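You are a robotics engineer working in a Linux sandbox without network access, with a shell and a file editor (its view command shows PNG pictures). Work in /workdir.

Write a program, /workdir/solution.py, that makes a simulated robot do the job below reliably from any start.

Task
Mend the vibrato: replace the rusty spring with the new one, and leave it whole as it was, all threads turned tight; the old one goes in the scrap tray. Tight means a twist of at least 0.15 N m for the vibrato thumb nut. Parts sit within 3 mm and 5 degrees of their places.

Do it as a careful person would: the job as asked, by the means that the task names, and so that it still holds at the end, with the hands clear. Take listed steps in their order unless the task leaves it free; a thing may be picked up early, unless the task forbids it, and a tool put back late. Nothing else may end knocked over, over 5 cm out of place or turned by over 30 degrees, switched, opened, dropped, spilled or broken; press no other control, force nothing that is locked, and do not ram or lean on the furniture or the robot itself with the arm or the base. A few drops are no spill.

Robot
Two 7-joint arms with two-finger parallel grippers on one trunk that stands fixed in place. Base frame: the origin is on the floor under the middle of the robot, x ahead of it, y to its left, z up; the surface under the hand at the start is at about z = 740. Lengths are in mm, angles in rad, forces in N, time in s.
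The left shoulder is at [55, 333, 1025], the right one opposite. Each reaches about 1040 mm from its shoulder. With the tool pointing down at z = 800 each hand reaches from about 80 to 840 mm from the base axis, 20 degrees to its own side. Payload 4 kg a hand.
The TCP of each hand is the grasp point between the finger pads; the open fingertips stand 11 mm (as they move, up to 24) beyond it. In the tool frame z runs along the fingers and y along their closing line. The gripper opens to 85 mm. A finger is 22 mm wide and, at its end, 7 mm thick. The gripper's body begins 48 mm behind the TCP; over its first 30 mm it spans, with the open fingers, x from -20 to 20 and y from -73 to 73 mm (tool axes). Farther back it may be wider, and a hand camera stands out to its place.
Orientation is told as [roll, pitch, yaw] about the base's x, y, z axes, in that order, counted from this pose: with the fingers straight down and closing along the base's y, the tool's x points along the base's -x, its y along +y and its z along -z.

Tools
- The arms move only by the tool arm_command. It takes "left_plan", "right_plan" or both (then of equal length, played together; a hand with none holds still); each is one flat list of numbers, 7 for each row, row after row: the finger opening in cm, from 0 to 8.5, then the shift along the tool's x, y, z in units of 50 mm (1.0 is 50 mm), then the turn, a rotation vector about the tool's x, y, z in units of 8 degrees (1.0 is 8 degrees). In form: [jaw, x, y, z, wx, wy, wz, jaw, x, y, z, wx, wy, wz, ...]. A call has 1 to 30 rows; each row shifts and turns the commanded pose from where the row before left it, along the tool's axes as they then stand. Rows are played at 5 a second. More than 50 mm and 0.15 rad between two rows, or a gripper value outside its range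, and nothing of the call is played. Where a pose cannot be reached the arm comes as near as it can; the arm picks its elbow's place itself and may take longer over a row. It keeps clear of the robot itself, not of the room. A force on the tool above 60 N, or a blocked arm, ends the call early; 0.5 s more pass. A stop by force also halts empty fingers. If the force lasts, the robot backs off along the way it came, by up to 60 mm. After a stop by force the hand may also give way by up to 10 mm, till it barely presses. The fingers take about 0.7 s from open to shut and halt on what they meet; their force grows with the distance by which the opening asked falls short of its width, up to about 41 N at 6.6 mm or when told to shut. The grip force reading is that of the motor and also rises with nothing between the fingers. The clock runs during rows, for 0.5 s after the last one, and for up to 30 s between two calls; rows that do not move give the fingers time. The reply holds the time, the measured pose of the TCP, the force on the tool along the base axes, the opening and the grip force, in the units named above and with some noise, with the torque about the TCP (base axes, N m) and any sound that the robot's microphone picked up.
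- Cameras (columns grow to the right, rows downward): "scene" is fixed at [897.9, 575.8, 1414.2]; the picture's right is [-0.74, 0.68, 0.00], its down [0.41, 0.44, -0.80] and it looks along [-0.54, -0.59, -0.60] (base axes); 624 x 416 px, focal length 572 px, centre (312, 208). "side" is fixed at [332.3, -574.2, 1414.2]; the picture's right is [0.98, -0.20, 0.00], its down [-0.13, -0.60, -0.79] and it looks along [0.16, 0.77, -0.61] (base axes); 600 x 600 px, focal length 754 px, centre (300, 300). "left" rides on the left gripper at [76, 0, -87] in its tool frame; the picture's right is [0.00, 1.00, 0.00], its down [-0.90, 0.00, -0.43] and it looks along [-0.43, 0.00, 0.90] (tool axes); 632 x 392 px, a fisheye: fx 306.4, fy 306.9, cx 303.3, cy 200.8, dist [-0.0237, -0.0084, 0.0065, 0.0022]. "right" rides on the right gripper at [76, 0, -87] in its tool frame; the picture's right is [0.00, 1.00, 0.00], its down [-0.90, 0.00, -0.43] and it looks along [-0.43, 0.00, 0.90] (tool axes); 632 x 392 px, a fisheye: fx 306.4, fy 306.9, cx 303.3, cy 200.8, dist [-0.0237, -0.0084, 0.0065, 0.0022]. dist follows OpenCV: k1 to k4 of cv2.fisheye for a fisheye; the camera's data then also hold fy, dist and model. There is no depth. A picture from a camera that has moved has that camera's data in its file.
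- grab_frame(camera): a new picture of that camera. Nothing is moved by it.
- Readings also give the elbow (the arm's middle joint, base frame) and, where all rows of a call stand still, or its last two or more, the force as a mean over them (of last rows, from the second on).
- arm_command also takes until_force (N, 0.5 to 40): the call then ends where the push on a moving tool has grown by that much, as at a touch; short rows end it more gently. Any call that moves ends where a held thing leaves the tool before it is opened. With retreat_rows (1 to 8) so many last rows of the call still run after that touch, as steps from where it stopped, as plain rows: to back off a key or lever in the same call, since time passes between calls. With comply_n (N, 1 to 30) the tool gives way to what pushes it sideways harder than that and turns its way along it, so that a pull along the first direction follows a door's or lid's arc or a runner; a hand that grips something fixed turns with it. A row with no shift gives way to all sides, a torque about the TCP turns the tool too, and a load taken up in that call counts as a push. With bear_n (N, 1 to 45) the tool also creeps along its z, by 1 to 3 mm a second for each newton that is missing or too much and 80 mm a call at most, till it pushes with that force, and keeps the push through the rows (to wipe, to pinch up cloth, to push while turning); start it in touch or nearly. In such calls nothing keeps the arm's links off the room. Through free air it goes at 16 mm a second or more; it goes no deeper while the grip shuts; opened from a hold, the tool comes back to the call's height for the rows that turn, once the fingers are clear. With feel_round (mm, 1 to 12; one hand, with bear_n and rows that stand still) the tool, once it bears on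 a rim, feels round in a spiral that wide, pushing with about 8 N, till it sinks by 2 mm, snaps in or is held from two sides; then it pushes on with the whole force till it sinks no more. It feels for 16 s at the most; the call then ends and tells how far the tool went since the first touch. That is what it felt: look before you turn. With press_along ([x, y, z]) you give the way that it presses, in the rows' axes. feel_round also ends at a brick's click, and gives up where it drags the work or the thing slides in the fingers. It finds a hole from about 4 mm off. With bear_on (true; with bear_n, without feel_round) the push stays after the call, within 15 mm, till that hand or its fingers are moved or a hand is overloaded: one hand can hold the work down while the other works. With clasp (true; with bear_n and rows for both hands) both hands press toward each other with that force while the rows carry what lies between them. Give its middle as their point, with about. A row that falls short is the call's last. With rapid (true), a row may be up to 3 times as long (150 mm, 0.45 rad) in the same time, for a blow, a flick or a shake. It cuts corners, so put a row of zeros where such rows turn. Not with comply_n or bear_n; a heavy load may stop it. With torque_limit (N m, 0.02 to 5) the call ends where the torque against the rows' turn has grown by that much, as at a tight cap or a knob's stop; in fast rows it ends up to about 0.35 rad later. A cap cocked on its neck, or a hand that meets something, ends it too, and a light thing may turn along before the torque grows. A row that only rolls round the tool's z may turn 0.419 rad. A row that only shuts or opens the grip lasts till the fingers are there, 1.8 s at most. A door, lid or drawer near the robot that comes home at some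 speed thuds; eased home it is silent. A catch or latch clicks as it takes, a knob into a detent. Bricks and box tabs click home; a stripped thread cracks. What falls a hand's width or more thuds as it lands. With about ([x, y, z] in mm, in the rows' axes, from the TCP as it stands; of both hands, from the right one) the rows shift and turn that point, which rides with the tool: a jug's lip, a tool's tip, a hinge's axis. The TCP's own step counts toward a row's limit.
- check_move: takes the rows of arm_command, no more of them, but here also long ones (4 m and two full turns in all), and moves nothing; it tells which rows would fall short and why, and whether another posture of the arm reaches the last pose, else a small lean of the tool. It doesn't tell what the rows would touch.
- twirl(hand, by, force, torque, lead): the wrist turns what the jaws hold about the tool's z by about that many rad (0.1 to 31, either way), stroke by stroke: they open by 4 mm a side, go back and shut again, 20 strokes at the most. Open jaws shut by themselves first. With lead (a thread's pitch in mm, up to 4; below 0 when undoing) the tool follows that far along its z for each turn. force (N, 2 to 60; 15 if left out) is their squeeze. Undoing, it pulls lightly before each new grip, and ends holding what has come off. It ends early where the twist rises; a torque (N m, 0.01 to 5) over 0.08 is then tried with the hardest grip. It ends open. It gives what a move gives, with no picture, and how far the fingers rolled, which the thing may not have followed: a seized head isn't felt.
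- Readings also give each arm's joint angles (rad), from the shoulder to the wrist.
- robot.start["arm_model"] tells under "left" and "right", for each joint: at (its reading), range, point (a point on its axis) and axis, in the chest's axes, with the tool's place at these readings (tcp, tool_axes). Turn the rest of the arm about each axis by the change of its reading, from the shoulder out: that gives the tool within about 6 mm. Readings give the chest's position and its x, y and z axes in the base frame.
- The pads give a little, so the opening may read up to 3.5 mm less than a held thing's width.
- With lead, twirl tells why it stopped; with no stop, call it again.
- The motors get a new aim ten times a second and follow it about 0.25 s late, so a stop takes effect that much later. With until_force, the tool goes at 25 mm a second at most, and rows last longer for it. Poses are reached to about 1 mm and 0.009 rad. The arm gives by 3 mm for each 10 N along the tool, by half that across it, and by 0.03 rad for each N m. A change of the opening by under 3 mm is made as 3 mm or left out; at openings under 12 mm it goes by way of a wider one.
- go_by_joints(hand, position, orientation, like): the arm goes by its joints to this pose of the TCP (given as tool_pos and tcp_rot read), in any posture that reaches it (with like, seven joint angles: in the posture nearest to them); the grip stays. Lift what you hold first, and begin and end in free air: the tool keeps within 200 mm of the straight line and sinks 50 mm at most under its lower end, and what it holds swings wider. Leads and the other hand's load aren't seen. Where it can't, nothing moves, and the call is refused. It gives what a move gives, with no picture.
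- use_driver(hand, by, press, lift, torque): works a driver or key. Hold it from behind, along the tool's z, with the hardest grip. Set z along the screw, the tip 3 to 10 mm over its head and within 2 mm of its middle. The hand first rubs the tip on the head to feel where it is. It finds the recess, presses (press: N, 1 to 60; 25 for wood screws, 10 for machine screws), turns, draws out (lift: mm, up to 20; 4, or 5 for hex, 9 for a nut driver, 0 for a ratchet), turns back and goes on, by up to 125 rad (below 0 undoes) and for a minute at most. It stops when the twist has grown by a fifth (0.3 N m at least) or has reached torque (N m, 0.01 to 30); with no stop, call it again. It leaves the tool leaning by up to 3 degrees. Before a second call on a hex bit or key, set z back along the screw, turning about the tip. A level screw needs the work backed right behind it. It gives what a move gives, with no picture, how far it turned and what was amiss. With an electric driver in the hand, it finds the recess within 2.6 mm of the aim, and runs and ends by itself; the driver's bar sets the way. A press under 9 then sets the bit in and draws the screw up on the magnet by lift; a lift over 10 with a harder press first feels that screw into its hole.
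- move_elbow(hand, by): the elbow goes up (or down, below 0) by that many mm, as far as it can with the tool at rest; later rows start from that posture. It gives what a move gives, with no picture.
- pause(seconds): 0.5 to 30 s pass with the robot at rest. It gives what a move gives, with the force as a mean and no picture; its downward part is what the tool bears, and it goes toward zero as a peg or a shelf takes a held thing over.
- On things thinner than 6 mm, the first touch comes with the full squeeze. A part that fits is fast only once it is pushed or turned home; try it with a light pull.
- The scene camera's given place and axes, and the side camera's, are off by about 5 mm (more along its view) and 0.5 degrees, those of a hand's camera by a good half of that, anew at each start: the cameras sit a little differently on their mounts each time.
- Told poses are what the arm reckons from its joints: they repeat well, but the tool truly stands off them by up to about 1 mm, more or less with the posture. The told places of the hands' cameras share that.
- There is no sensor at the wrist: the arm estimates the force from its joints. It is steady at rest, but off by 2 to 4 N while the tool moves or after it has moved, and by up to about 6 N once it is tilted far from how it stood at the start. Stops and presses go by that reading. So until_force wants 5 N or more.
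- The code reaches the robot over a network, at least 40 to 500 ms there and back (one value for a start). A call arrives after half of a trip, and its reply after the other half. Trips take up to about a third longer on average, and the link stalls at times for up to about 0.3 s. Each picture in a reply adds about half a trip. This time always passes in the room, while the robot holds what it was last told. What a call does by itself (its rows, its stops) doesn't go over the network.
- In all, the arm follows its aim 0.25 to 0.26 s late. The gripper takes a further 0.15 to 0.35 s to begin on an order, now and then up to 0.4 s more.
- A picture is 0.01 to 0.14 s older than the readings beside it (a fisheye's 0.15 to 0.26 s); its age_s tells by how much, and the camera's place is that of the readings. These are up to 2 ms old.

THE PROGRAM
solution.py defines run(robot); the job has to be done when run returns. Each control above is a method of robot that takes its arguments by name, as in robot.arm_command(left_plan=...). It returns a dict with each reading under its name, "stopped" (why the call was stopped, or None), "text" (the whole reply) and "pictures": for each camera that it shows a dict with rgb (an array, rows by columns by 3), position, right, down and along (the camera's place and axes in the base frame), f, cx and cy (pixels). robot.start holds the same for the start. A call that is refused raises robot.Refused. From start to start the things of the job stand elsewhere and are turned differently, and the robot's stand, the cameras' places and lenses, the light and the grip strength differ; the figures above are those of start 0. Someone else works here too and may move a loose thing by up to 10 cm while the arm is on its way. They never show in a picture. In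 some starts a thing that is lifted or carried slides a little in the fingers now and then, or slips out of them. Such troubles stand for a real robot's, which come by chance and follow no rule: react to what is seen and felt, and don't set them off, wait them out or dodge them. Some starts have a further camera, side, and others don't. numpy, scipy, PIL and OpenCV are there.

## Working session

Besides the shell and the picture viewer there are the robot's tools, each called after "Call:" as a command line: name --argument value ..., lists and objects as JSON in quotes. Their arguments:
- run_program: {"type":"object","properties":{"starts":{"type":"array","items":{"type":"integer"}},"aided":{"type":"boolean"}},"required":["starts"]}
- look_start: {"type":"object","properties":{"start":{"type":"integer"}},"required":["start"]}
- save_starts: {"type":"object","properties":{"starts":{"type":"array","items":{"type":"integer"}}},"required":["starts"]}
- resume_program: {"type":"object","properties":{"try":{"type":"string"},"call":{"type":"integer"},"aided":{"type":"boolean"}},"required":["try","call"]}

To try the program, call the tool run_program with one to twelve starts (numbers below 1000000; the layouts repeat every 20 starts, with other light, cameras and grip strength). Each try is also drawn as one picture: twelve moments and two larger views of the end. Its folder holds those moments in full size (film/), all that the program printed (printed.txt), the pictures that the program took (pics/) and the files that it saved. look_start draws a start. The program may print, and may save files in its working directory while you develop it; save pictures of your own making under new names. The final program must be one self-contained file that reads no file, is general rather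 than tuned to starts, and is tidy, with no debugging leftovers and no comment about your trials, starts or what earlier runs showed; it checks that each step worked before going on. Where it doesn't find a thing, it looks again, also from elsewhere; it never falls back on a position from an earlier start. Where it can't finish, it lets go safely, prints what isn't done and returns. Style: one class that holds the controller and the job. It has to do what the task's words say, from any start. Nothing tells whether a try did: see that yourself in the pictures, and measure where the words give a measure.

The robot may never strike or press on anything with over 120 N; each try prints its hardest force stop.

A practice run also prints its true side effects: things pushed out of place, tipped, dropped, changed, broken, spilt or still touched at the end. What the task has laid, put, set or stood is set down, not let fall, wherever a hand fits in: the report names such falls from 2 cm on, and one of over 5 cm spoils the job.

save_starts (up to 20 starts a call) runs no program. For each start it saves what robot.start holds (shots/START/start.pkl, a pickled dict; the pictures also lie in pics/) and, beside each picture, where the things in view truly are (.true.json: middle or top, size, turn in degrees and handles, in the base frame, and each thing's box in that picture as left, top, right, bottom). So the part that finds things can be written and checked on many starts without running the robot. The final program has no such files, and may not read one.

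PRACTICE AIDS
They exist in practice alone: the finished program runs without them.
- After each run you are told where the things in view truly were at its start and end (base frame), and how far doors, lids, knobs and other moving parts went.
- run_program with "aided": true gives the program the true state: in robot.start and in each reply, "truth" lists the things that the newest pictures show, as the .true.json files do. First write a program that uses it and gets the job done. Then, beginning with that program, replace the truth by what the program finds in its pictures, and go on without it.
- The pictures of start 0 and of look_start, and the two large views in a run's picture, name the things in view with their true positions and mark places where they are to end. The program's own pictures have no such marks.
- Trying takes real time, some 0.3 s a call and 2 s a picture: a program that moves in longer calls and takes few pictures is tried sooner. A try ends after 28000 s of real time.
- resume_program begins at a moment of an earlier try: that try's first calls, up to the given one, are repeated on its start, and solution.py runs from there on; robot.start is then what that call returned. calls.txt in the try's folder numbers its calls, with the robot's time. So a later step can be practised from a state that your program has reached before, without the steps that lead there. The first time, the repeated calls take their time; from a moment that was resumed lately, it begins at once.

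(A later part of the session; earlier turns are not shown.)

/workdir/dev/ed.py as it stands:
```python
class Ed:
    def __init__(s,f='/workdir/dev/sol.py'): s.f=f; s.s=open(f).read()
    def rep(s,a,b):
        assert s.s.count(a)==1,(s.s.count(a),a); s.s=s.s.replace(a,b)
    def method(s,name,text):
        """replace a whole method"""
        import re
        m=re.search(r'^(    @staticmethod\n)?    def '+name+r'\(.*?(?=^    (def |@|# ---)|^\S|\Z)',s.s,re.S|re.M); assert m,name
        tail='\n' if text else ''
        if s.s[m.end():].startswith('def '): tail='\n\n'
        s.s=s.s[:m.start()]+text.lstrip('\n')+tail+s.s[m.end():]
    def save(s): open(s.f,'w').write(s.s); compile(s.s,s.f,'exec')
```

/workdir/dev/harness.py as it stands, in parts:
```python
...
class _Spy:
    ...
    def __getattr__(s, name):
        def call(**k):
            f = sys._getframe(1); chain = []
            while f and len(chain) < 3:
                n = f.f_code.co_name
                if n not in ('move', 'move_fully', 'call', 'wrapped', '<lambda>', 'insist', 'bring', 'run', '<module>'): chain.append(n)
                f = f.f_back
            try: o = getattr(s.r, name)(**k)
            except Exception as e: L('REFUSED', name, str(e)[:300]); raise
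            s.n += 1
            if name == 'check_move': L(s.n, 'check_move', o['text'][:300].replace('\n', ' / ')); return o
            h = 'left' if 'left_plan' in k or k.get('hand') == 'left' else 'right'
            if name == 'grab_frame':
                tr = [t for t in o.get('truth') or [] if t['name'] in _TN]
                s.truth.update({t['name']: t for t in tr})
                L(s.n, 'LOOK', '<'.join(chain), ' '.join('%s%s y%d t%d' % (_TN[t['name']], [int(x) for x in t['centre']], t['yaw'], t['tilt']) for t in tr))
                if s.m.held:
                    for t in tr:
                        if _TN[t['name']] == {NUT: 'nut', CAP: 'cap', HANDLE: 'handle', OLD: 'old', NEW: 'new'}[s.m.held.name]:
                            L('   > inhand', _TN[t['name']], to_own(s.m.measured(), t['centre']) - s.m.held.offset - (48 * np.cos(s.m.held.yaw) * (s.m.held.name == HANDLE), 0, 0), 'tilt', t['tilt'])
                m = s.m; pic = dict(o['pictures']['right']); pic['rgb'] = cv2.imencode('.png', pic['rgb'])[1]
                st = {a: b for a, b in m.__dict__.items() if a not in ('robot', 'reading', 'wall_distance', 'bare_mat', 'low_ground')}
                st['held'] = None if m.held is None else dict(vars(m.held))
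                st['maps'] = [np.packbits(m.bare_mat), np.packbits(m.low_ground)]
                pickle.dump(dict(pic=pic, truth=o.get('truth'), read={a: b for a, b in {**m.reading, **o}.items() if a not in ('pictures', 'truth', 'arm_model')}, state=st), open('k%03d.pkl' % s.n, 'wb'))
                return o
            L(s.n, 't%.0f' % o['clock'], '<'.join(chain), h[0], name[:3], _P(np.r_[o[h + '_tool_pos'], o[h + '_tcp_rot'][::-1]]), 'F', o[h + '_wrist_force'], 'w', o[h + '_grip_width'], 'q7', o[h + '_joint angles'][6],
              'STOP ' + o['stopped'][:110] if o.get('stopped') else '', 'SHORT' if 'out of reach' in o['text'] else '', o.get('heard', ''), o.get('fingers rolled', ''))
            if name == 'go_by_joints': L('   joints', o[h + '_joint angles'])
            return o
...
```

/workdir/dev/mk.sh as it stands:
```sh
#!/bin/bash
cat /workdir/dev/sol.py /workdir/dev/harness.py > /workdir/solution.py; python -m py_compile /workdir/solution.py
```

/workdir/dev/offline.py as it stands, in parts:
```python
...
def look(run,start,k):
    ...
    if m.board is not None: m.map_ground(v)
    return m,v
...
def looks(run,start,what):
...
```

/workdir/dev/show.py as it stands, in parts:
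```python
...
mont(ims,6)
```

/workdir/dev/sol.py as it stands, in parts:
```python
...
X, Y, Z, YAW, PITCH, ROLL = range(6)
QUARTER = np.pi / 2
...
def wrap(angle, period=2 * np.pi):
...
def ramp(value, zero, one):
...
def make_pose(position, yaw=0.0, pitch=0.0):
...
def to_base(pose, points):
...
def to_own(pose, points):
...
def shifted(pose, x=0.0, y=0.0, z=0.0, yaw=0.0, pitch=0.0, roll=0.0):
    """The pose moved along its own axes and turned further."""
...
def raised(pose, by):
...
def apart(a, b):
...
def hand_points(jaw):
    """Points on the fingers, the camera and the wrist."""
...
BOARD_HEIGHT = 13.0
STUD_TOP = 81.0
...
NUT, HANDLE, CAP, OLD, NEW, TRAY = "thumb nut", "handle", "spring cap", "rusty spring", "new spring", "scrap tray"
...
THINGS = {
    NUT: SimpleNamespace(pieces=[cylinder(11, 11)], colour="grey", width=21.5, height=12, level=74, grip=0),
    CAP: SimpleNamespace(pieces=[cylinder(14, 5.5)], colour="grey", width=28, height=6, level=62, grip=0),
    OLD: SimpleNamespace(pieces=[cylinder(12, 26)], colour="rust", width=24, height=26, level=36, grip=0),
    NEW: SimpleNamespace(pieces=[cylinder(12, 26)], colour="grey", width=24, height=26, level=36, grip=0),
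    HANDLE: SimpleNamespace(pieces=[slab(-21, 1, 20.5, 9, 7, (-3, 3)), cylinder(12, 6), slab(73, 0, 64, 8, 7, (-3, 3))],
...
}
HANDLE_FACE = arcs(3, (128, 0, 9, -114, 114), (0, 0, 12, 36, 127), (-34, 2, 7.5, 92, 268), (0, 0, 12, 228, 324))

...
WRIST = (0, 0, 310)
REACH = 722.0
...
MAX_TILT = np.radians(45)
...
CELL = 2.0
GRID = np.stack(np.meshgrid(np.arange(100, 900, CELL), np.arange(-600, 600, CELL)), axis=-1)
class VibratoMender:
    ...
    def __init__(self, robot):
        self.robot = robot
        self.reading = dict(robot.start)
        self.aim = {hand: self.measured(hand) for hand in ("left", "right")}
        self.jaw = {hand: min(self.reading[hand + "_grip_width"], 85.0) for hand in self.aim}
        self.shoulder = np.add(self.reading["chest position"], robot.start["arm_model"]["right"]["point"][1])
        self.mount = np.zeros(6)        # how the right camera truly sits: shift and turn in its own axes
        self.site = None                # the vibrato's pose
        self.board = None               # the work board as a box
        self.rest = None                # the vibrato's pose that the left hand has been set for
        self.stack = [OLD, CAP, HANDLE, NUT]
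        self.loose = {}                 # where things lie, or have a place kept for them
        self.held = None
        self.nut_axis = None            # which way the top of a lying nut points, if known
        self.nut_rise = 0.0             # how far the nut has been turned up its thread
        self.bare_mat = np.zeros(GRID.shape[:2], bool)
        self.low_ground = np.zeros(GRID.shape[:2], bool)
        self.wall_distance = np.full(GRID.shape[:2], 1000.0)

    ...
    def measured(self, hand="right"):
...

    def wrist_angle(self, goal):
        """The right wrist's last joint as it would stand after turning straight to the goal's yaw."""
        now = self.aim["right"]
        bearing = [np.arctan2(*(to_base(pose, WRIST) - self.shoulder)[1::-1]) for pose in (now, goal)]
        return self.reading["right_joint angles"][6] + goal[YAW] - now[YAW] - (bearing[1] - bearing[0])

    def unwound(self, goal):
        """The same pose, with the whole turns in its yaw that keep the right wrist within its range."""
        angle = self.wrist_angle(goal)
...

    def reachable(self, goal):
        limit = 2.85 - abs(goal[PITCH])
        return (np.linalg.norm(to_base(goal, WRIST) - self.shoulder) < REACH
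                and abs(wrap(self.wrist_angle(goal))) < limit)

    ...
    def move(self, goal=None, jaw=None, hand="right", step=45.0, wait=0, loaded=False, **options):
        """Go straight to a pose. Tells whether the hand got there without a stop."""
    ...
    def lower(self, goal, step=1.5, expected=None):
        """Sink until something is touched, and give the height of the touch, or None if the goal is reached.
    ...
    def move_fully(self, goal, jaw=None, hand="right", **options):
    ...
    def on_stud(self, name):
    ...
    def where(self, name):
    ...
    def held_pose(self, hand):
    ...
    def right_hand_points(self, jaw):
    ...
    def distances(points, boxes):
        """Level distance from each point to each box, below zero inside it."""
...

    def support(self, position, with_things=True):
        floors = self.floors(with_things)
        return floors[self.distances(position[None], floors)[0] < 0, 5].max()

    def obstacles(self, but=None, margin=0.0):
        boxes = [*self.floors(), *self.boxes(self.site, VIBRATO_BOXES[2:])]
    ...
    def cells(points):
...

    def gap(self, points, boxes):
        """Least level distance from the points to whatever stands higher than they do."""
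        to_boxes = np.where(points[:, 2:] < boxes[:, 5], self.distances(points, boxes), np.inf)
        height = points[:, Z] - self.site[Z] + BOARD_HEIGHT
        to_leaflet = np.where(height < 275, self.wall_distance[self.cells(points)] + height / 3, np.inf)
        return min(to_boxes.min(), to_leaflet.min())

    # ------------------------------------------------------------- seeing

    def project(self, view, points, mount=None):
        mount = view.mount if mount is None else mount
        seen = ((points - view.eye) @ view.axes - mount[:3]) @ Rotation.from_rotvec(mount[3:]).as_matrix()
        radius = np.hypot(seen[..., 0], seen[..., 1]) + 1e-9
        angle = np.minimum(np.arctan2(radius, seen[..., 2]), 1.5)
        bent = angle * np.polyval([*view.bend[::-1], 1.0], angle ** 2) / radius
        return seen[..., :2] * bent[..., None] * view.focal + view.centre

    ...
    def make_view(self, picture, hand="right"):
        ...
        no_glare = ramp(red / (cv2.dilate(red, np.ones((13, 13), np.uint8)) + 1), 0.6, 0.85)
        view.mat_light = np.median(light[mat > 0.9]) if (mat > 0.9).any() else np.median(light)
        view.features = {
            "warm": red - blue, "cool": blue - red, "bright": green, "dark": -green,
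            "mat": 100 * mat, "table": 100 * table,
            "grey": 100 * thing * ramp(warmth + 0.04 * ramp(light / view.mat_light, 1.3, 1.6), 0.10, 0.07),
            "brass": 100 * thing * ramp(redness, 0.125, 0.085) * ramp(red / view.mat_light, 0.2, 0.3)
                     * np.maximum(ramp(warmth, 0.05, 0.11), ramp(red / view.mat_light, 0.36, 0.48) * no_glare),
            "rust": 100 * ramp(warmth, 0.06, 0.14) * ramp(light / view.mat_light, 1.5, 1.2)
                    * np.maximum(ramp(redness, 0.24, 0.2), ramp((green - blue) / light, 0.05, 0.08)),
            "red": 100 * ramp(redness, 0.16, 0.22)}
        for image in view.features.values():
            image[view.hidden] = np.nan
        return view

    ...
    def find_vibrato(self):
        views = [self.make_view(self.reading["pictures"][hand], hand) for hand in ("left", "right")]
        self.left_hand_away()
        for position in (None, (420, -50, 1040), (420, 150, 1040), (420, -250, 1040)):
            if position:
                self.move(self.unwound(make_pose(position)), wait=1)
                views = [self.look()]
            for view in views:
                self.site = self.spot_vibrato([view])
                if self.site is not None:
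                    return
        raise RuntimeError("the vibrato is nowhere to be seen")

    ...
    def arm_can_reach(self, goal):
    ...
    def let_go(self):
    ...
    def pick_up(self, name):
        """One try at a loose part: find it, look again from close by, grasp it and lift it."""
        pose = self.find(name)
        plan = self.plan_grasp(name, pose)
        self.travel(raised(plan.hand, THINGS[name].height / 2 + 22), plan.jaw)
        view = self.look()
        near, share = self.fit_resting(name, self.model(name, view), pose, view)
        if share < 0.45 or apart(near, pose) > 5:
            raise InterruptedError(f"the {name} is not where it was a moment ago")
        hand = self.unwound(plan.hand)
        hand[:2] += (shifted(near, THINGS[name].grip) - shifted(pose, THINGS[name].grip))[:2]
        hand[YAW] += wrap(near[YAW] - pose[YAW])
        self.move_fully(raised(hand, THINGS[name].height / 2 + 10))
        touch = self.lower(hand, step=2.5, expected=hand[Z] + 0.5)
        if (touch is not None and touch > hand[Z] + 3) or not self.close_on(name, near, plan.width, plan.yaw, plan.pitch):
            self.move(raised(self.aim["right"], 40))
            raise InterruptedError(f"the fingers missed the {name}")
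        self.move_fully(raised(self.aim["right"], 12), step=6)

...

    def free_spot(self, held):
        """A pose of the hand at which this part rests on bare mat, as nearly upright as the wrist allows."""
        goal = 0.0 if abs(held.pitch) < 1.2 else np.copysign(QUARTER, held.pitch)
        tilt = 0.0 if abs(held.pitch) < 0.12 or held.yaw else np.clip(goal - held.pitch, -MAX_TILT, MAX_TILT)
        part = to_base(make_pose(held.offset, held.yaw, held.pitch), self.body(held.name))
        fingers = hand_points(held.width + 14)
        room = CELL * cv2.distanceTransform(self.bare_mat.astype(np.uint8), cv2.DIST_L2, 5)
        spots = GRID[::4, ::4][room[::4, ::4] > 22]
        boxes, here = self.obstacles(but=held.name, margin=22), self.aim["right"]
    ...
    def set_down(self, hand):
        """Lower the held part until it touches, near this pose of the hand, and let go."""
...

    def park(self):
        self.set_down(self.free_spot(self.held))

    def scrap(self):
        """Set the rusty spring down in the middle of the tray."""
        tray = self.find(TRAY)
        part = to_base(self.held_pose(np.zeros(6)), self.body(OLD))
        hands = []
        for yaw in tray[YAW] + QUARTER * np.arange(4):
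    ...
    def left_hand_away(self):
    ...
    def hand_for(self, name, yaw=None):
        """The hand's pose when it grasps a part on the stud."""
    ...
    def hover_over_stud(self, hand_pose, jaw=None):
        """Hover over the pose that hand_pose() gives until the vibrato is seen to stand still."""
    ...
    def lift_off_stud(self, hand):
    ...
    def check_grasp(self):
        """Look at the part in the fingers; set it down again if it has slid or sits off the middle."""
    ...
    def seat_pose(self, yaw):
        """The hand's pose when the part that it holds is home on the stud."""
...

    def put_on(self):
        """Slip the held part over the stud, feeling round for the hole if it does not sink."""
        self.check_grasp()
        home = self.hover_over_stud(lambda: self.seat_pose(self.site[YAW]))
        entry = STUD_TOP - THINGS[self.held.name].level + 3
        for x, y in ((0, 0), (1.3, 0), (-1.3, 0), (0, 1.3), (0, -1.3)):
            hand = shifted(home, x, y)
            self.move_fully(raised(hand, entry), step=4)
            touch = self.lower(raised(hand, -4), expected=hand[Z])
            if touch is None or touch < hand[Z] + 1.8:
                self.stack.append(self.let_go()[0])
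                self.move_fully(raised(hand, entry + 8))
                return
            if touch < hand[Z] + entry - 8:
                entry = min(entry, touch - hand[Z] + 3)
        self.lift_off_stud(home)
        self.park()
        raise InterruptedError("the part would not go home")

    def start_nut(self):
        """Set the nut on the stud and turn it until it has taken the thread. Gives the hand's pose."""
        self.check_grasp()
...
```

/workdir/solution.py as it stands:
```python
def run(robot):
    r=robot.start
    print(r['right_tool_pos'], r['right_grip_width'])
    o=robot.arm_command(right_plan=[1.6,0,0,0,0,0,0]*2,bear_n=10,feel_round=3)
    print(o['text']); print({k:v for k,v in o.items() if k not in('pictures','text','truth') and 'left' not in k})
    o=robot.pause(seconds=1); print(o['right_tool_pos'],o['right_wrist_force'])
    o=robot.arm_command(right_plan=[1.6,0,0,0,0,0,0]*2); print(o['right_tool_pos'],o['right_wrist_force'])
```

```bash
cd /workdir/dev; python - <<'E'
from ed import Ed
e=Ed()
e.rep('''            "rust": 100 * ramp(warmth, 0.06, 0.14) * ramp(light / view.mat_light, 1.5, 1.2)
                    * np.maximum(ramp(redness, 0.24, 0.2), ramp((green - blue) / light, 0.05, 0.08)),
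''','''            "rust": 100 * ramp(warmth, 0.06, 0.14) * ramp(blue / view.mat_light, 0.34, 0.26)
                    * ramp(green - blue - 0.1 * ramp(light / view.mat_light, 0.5, 0.8) * (red - blue)
                           - 0.05 * (red - blue), -1, 5),
''')
e.rep('''    def support(self, position, with_things=True):
        floors = self.floors(with_things)
        return floors[self.distances(position[None], floors)[0] < 0, 5].max()
''','''    def support(self, position, with_things=True):
        """The height of what a thing with its middle here rests on; so near an edge it can only be on top."""
        floors = self.floors(with_things)
        return floors[self.distances(position[None], floors)[0] < 6, 5].max()
''')
e.method('wrist_angle','''
    def wrist_angle(self, goal):
        """The right wrist's last joint, with the elbow straight up, after turning straight to the goal's yaw."""
        now, then = (pose[YAW] + np.pi - np.arctan2(*(to_base(pose, WRIST) - self.shoulder)[1::-1])
                     for pose in (self.aim["right"], goal))
        joint = self.reading["right_joint angles"][6]
        return joint + wrap(now - joint) + then - now
''')
e.method('reachable','''
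    def stretch(self, pose):
        return np.linalg.norm(to_base(pose, WRIST) - self.shoulder)

    def reachable(self, goal):
        return self.stretch(goal) < REACH and abs(wrap(self.wrist_angle(goal))) < 2.85 - abs(goal[PITCH])
''')
e.method('travel','''
    def route(self, start, goal, jaw):
        """The turning points of a way that clears everything: straight, or round a corner if that is much lower."""
        body, boxes = self.right_hand_points(jaw), self.obstacles()
        corners = [(goal[X], start[Y]), (start[X], goal[Y]), (min(start[X], goal[X]) - 80, start[Y])]
        routes = []
        for corner in [[]] + [[np.r_[place, start[Z:]]] for place in corners]:
            route = np.array([start, *corner, goal])
            route[:, Z] = 0.0
            path = [pose for a, b in zip(route, route[1:])
                    for pose in np.linspace(a, b, 2 + int(apart(a, b) / 6 + np.abs(b - a)[3:].sum() / 0.06))]
            route[:, Z] = max(self.headroom(to_base(pose, body), boxes) for pose in path)
            route[[0, -1], Z] = np.maximum(route[0, Z], (start[Z], goal[Z]))
            too_far = max(0.0, max(self.stretch(pose) for pose in route) - REACH - 10)
            routes.append((route[:, Z].sum() / len(route) + 30 * len(corner) + 20 * too_far, route))
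            if routes[0][0] < max(start[Z], goal[Z]) + 30:
                break
        return min(routes, key=lambda option: option[0])[1]

    def travel(self, goal, jaw=None):
        """Bring the right hand to a pose: up, across and down."""
        here, goal = self.aim["right"], self.unwound(goal)
        jaw = self.jaw["right"] if jaw is None else jaw
        step = 25.0 if self.held else 45.0
        if apart(here, goal) > 3 or np.abs(goal - here)[3:].max() > 0.05:
            first, *others = self.route(here, goal, max(jaw, self.jaw["right"]))
            if first[Z] > here[Z] + 1:
                self.move_fully(first, step=step)
            for pose in others:
                if np.abs(pose - goal).max() > 1:
                    self.move_fully(pose, jaw, step=step)
        self.move_fully(self.unwound(goal), jaw, step=step, wait=1)
''')
e.rep('''    # ------------------------------------------------------------- seeing
''','''    def headroom(self, points, boxes):
        """How far the points have to be raised to pass over all that is known, and over any loose thing."""
        tops = np.where(self.distances(points, boxes) < 4, boxes[:, 5], self.site[Z] + 30).max(axis=1)
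        leaflet = self.site[Z] - BOARD_HEIGHT + np.minimum(3 * (4 - self.wall_distance[self.cells(points)]), 275)
        return (np.maximum(tops, leaflet) + 6 - points[:, Z]).max()

    # ------------------------------------------------------------- seeing
''')
e.rep('''for hand in ("left", "right")]
        self.left_hand_away()''','''for hand in ("right", "left")]
        self.left_hand_away()''')
e.rep('''        self.nut_axis = None            # which''','''        self.doubted = None             # where a close look has just failed to show a part
        self.nut_axis = None            # which''')
e.rep('''            raise InterruptedError(f"the {name} is not where it was a moment ago")
''','''            if self.doubted is None or apart(self.doubted, pose) > 3:
                self.doubted = pose
                raise InterruptedError(f"the {name} is not where it was a moment ago")
            near = pose
        self.doubted = None
''')
e.method('put_on','''
    def put_on(self):
        """Slip the held part over the stud, feeling round for the hole or the seat where it does not sink."""
        self.check_grasp()
        for _ in range(3):
            home = self.hover_over_stud(lambda: self.seat_pose(self.site[YAW]))
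            self.move_fully(raised(home, STUD_TOP - THINGS[self.held.name].level + 3), step=4)
            self.lower(raised(home, -4), expected=home[Z])
            for _ in range(2):
                if self.measured()[Z] > home[Z] + 1.8:
                    self.move(wait=1, bear_n=10, feel_round=4)
            hand = make_pose((*self.aim["right"][:2], home[Z]), home[YAW])
            if self.measured()[Z] < home[Z] + 1.8:
                self.stack.append(self.let_go()[0])
                self.move_fully(raised(hand, STUD_TOP - THINGS[self.stack[-1]].level + 11))
                return
            self.lift_off_stud(hand)
        name = self.held.name
        self.park()
        raise InterruptedError(f"the {name} would not go home")
''')
e.rep('''HANDLE_FACE = ''','''# Where parts are best laid aside, in the vibrato's frame.
BERTHS = {HANDLE: (70, 98), NUT: (-58, 85), CAP: (-125, 20)}
HANDLE_FACE = ''')
e.method('free_spot','''
    def free_spot(self, margin):
        """A pose of the hand at which its part rests on bare mat, as nearly upright as the wrist allows."""
        held, here = self.held, self.aim["right"]
        goal = 0.0 if abs(held.pitch) < 1.2 else np.copysign(QUARTER, held.pitch)
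        tilt = 0.0 if abs(held.pitch) < 0.12 or held.yaw else np.clip(goal - held.pitch, -MAX_TILT, MAX_TILT)
        part = to_base(make_pose(held.offset, held.yaw, held.pitch), self.body(held.name))
        fingers, boxes = hand_points(held.width + 14), self.obstacles(margin=margin)
        room = CELL * cv2.distanceTransform(self.bare_mat.astype(np.uint8), cv2.DIST_L2, 5)
        roomy = room[::4, ::4] > 22
        spots, berth = GRID[::4, ::4][roomy], shifted(self.site, *BERTHS[held.name]) if held.name in BERTHS else here
        costs = np.linalg.norm(spots - berth[:2], axis=1) - 3 * np.minimum(room[::4, ::4][roomy], 40)
        options = []
        for yaw in self.site[YAW] + QUARTER * np.arange(4):
            level = make_pose((0, 0, 0), yaw, tilt)
            lowest = min(to_base(level, part)[:, Z].min(), to_base(level, fingers)[:, Z].min())
            shift = to_base(level, held.offset + (THINGS[held.name].grip * np.cos(held.yaw), 0, 0))
            spin = abs(self.unwound(make_pose(here[:3], yaw, tilt))[YAW] - here[YAW]) / 4
            spin += 2 * abs(wrap(yaw + held.yaw - self.site[YAW])) if held.name == HANDLE else 0
            options += [(cost + 40 * spin, make_pose((*(spot - shift[:2]), self.site[Z] - lowest), yaw, tilt))
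                        for spot, cost in zip(spots, costs)]
        asked = 0
        for _, hand in sorted(options, key=lambda option: option[0]):
            if room[self.cells(to_base(hand, part))].min() < 10 or not self.reachable(raised(hand, 90)):
                continue
            if self.gap(to_base(raised(hand, 1.5), np.vstack([fingers, part])), boxes) < 7:
                continue
            asked += 1
            if not tilt or (asked % 15 == 1 and self.arm_can_reach(hand)):
                return hand
        return None
''')
e.method('park','''
    def park(self):
        for margin in (22, 8):
            hand = self.free_spot(margin)
            if hand is not None:
                return self.set_down(hand)
        raise RuntimeError(f"there is no free place for the {self.held.name}")
''')
e.save()
E
export OMP_NUM_THREADS=1 OPENBLAS_NUM_THREADS=1; python bench.py new,old 012 | cut -c1-300;  python show.py new,old close,near 9 5 > /dev/null
cat > t19.py <<'E'
from offline import *
import time
def sim(run,s):
    k=looks(run,s,'check_vibrato')[1]; m,v=look(run,s,k); out=[]
    for name in (NUT,HANDLE,CAP):
        hand=m.hand_for(name); m.aim['right']=raised(hand,25); m.reading['right_joint angles'][6]=m.wrist_angle(hand) if 0 else wrap(hand[YAW]+np.pi-np.arctan2(*(to_base(hand,WRIST)-m.shoulder)[1::-1]))
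        m.held=SimpleNamespace(name=name,width=THINGS[name].width,offset=to_own(hand,m.on_stud(name)[:3]),yaw=0.,pitch=0.); m.stack.remove(name)
        t=time.time(); mg=22; h=m.free_spot(22)
        if h is None: mg=8; h=m.free_spot(8)
        if h is None: out.append('NONE'); continue
        t1=time.time(); r=m.route(m.aim['right'],m.unwound(raised(h,12)),30)
        m.loose[name]=m.held_pose(h); m.held=None
        out.append('%s y%d m%d z%s st%d (%.1f %.1f)'%(to_own(m.site,m.loose[name][:3])[:2].round(),np.degrees(wrap(h[YAW]-m.site[YAW])),mg,r[:,2].round().astype(int),max(m.stretch(p) for p in r),t1-t,time.time()-t1))
    print(s,*out,sep=' | ')
for s in range(1,13): sim('012',s)
E
python t19.py
```

```text
new close n 18 miss 0 low 2 err med/90/max [ 1.36  6.21 63.33] share 10/50 [0.47 0.95] worst [('012', 12, 199, 0.0), ('012', 8, 145, 0.0)]
new near n 24 miss 1 low 1 err med/90/max [1.23 1.64 2.25] share 10/50 [0.71 0.96] worst [('012', 12, 153, 0.0)]
new far n 25 miss 3 low 3 err med/90/max [1.25 2.35 5.66] share 10/50 [0.25 0.9 ] worst [('012', 12, 130, 0.0), ('012', 12, 163, 0.0), ('012', 6, 143, 0.0)]
new false 33 >.55: 16 [('012', 6, 147, 1.0, [414.0, 104.0, 765.0]), ('012', 3, 165, 0.94, [330.0, 23.0, 795.0]), ('012', 6, 152, 0.83, [436.0, 60.0, 795.0]), ('012', 3, 147, 0.83, [273.0, 114.0, 765.0])]
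old near n 8 miss 0 low 0 err med/90/max [1.3  1.83 2.09] share 10/50 [0.78 0.94] worst []
old far n 50 miss 0 low 0 err med/90/max [1.41 2.39 4.48] share 10/50 [0.94 1.  ] worst []
old false 23 >.55: 14 [('012', 10, 198, 0.82, [398.0, 129.0, 795.0]), ('012', 7, 281, 0.81, [936.0, -605.0, 752.0]), ('012', 11, 223, 0.8, [227.0, 11.0, 752.0]), ('012', 11, 241, 0.76, [216.0, -506.0, 752.0])]
1 | [-86.  86.] y0 m22 z[878 866] st490 (0.0 0.0) | [  79. -122.] y0 m22 z[884 884 884] st651 (0.0 0.0) | [-142.   78.] y0 m22 z[865 865] st485 (0.0 0.0)
2 | [-61.  85.] y0 m22 z[878 866] st693 (0.0 0.0) | [32. 92.] y0 m22 z[884 884] st720 (0.0 0.0) | [-141.  -19.] y0 m22 z[865 864] st690 (0.0 0.0)
3 | [-58.  86.] y0 m22 z[878 865] st562 (0.0 0.0) | [35. 94.] y0 m22 z[884 884] st592 (0.0 0.0) | [-130.   62.] y0 m22 z[864 864] st559 (0.0 0.0)
4 | [-59.  88.] y0 m22 z[878 865] st591 (0.0 0.0) | [34. 97.] y0 m22 z[884 884] st620 (0.0 0.0) | [-138.   23.] y0 m22 z[864 864] st588 (0.0 0.0)
5 | [-60.  87.] y0 m22 z[879 866] st489 (0.0 0.0) | [33. 95.] y0 m22 z[885 885] st516 (0.0 0.0) | [-140.  -17.] y0 m22 z[865 865] st485 (0.0 0.0)
6 | [-58.  82.] y0 m22 z[878 865] st624 (0.0 0.0) | [35. 98.] y0 m22 z[884 884] st651 (0.0 0.0) | [-130.   18.] y0 m22 z[864 864] st620 (0.0 0.0)
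7 | [-55.  88.] y0 m22 z[878 866] st556 (0.0 0.0) | [37. 98.] y0 m22 z[884 884] st583 (0.0 0.0) | [-142.  -17.] y0 m22 z[865 864] st552 (0.0 0.0)
8 | [-62.  89.] y0 m22 z[878 865] st523 (0.0 0.0) | [31. 97.] y0 m22 z[884 884] st548 (0.0 0.0) | [-126.   97.] y0 m22 z[864 864] st519 (0.0 0.0)
9 | [-61.  88.] y0 m22 z[878 865] st493 (0.0 0.0) | [32. 96.] y0 m22 z[884 884] st516 (0.0 0.0) | [-140.  -16.] y0 m22 z[864 864] st488 (0.0 0.0)
10 | [-56.  86.] y0 m22 z[878 865] st525 (0.0 0.0) | [  77. -122.] y0 m22 z[884 884 884] st685 (0.1 0.0) | [-144.   22.] y0 m22 z[864 864] st521 (0.0 0.0)
11 | [-60.  87.] y0 m22 z[878 865] st521 (0.0 0.0) | [33. 96.] y0 m22 z[884 884] st547 (0.0 0.0) | [-140.   23.] y0 m22 z[864 864] st517 (0.0 0.0)
12 | [-62.  87.] y0 m22 z[878 865] st522 (0.0 0.0) | [31. 95.] y0 m22 z[884 884] st548 (0.0 0.0) | [-118.  103.] y0 m22 z[864 864] st518 (0.0 0.0)
```

View /tmp/a.png

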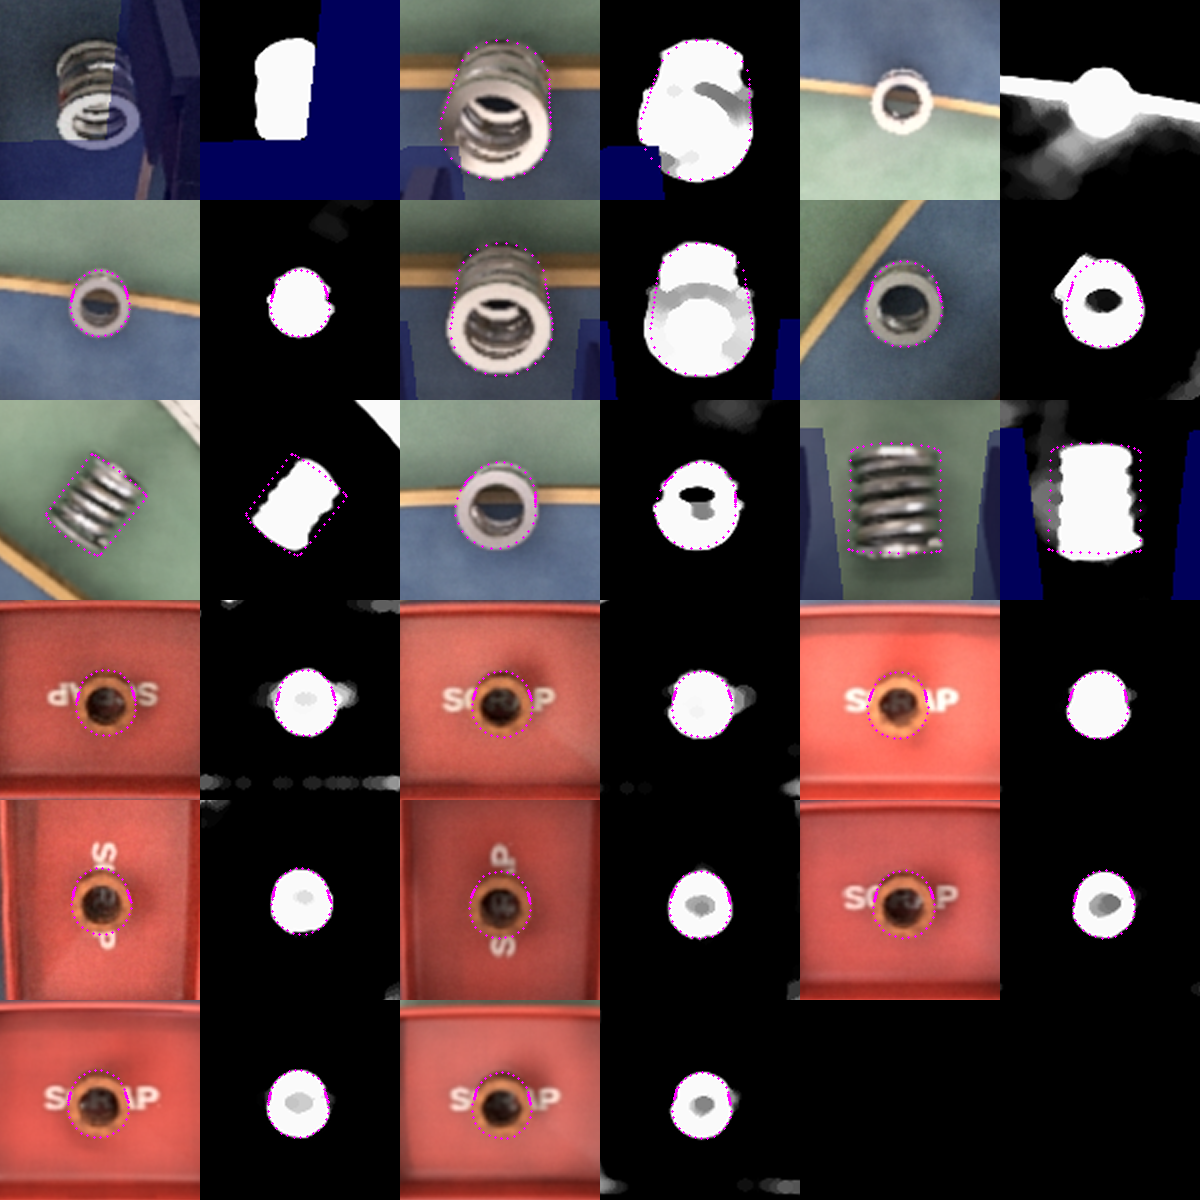

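```bash
cd /workdir/dev; python - <<'E'
from ed import Ed
e=Ed('/workdir/dev/harness.py')
e.rep("o.get('heard', ''), o.get('fingers rolled', ''))","o.get('heard', ''), o.get('fingers rolled', ''), o.get('the right tool went since the first touch', ''))")
e.save()
E
./mk.sh
```

```text
(no output)
```

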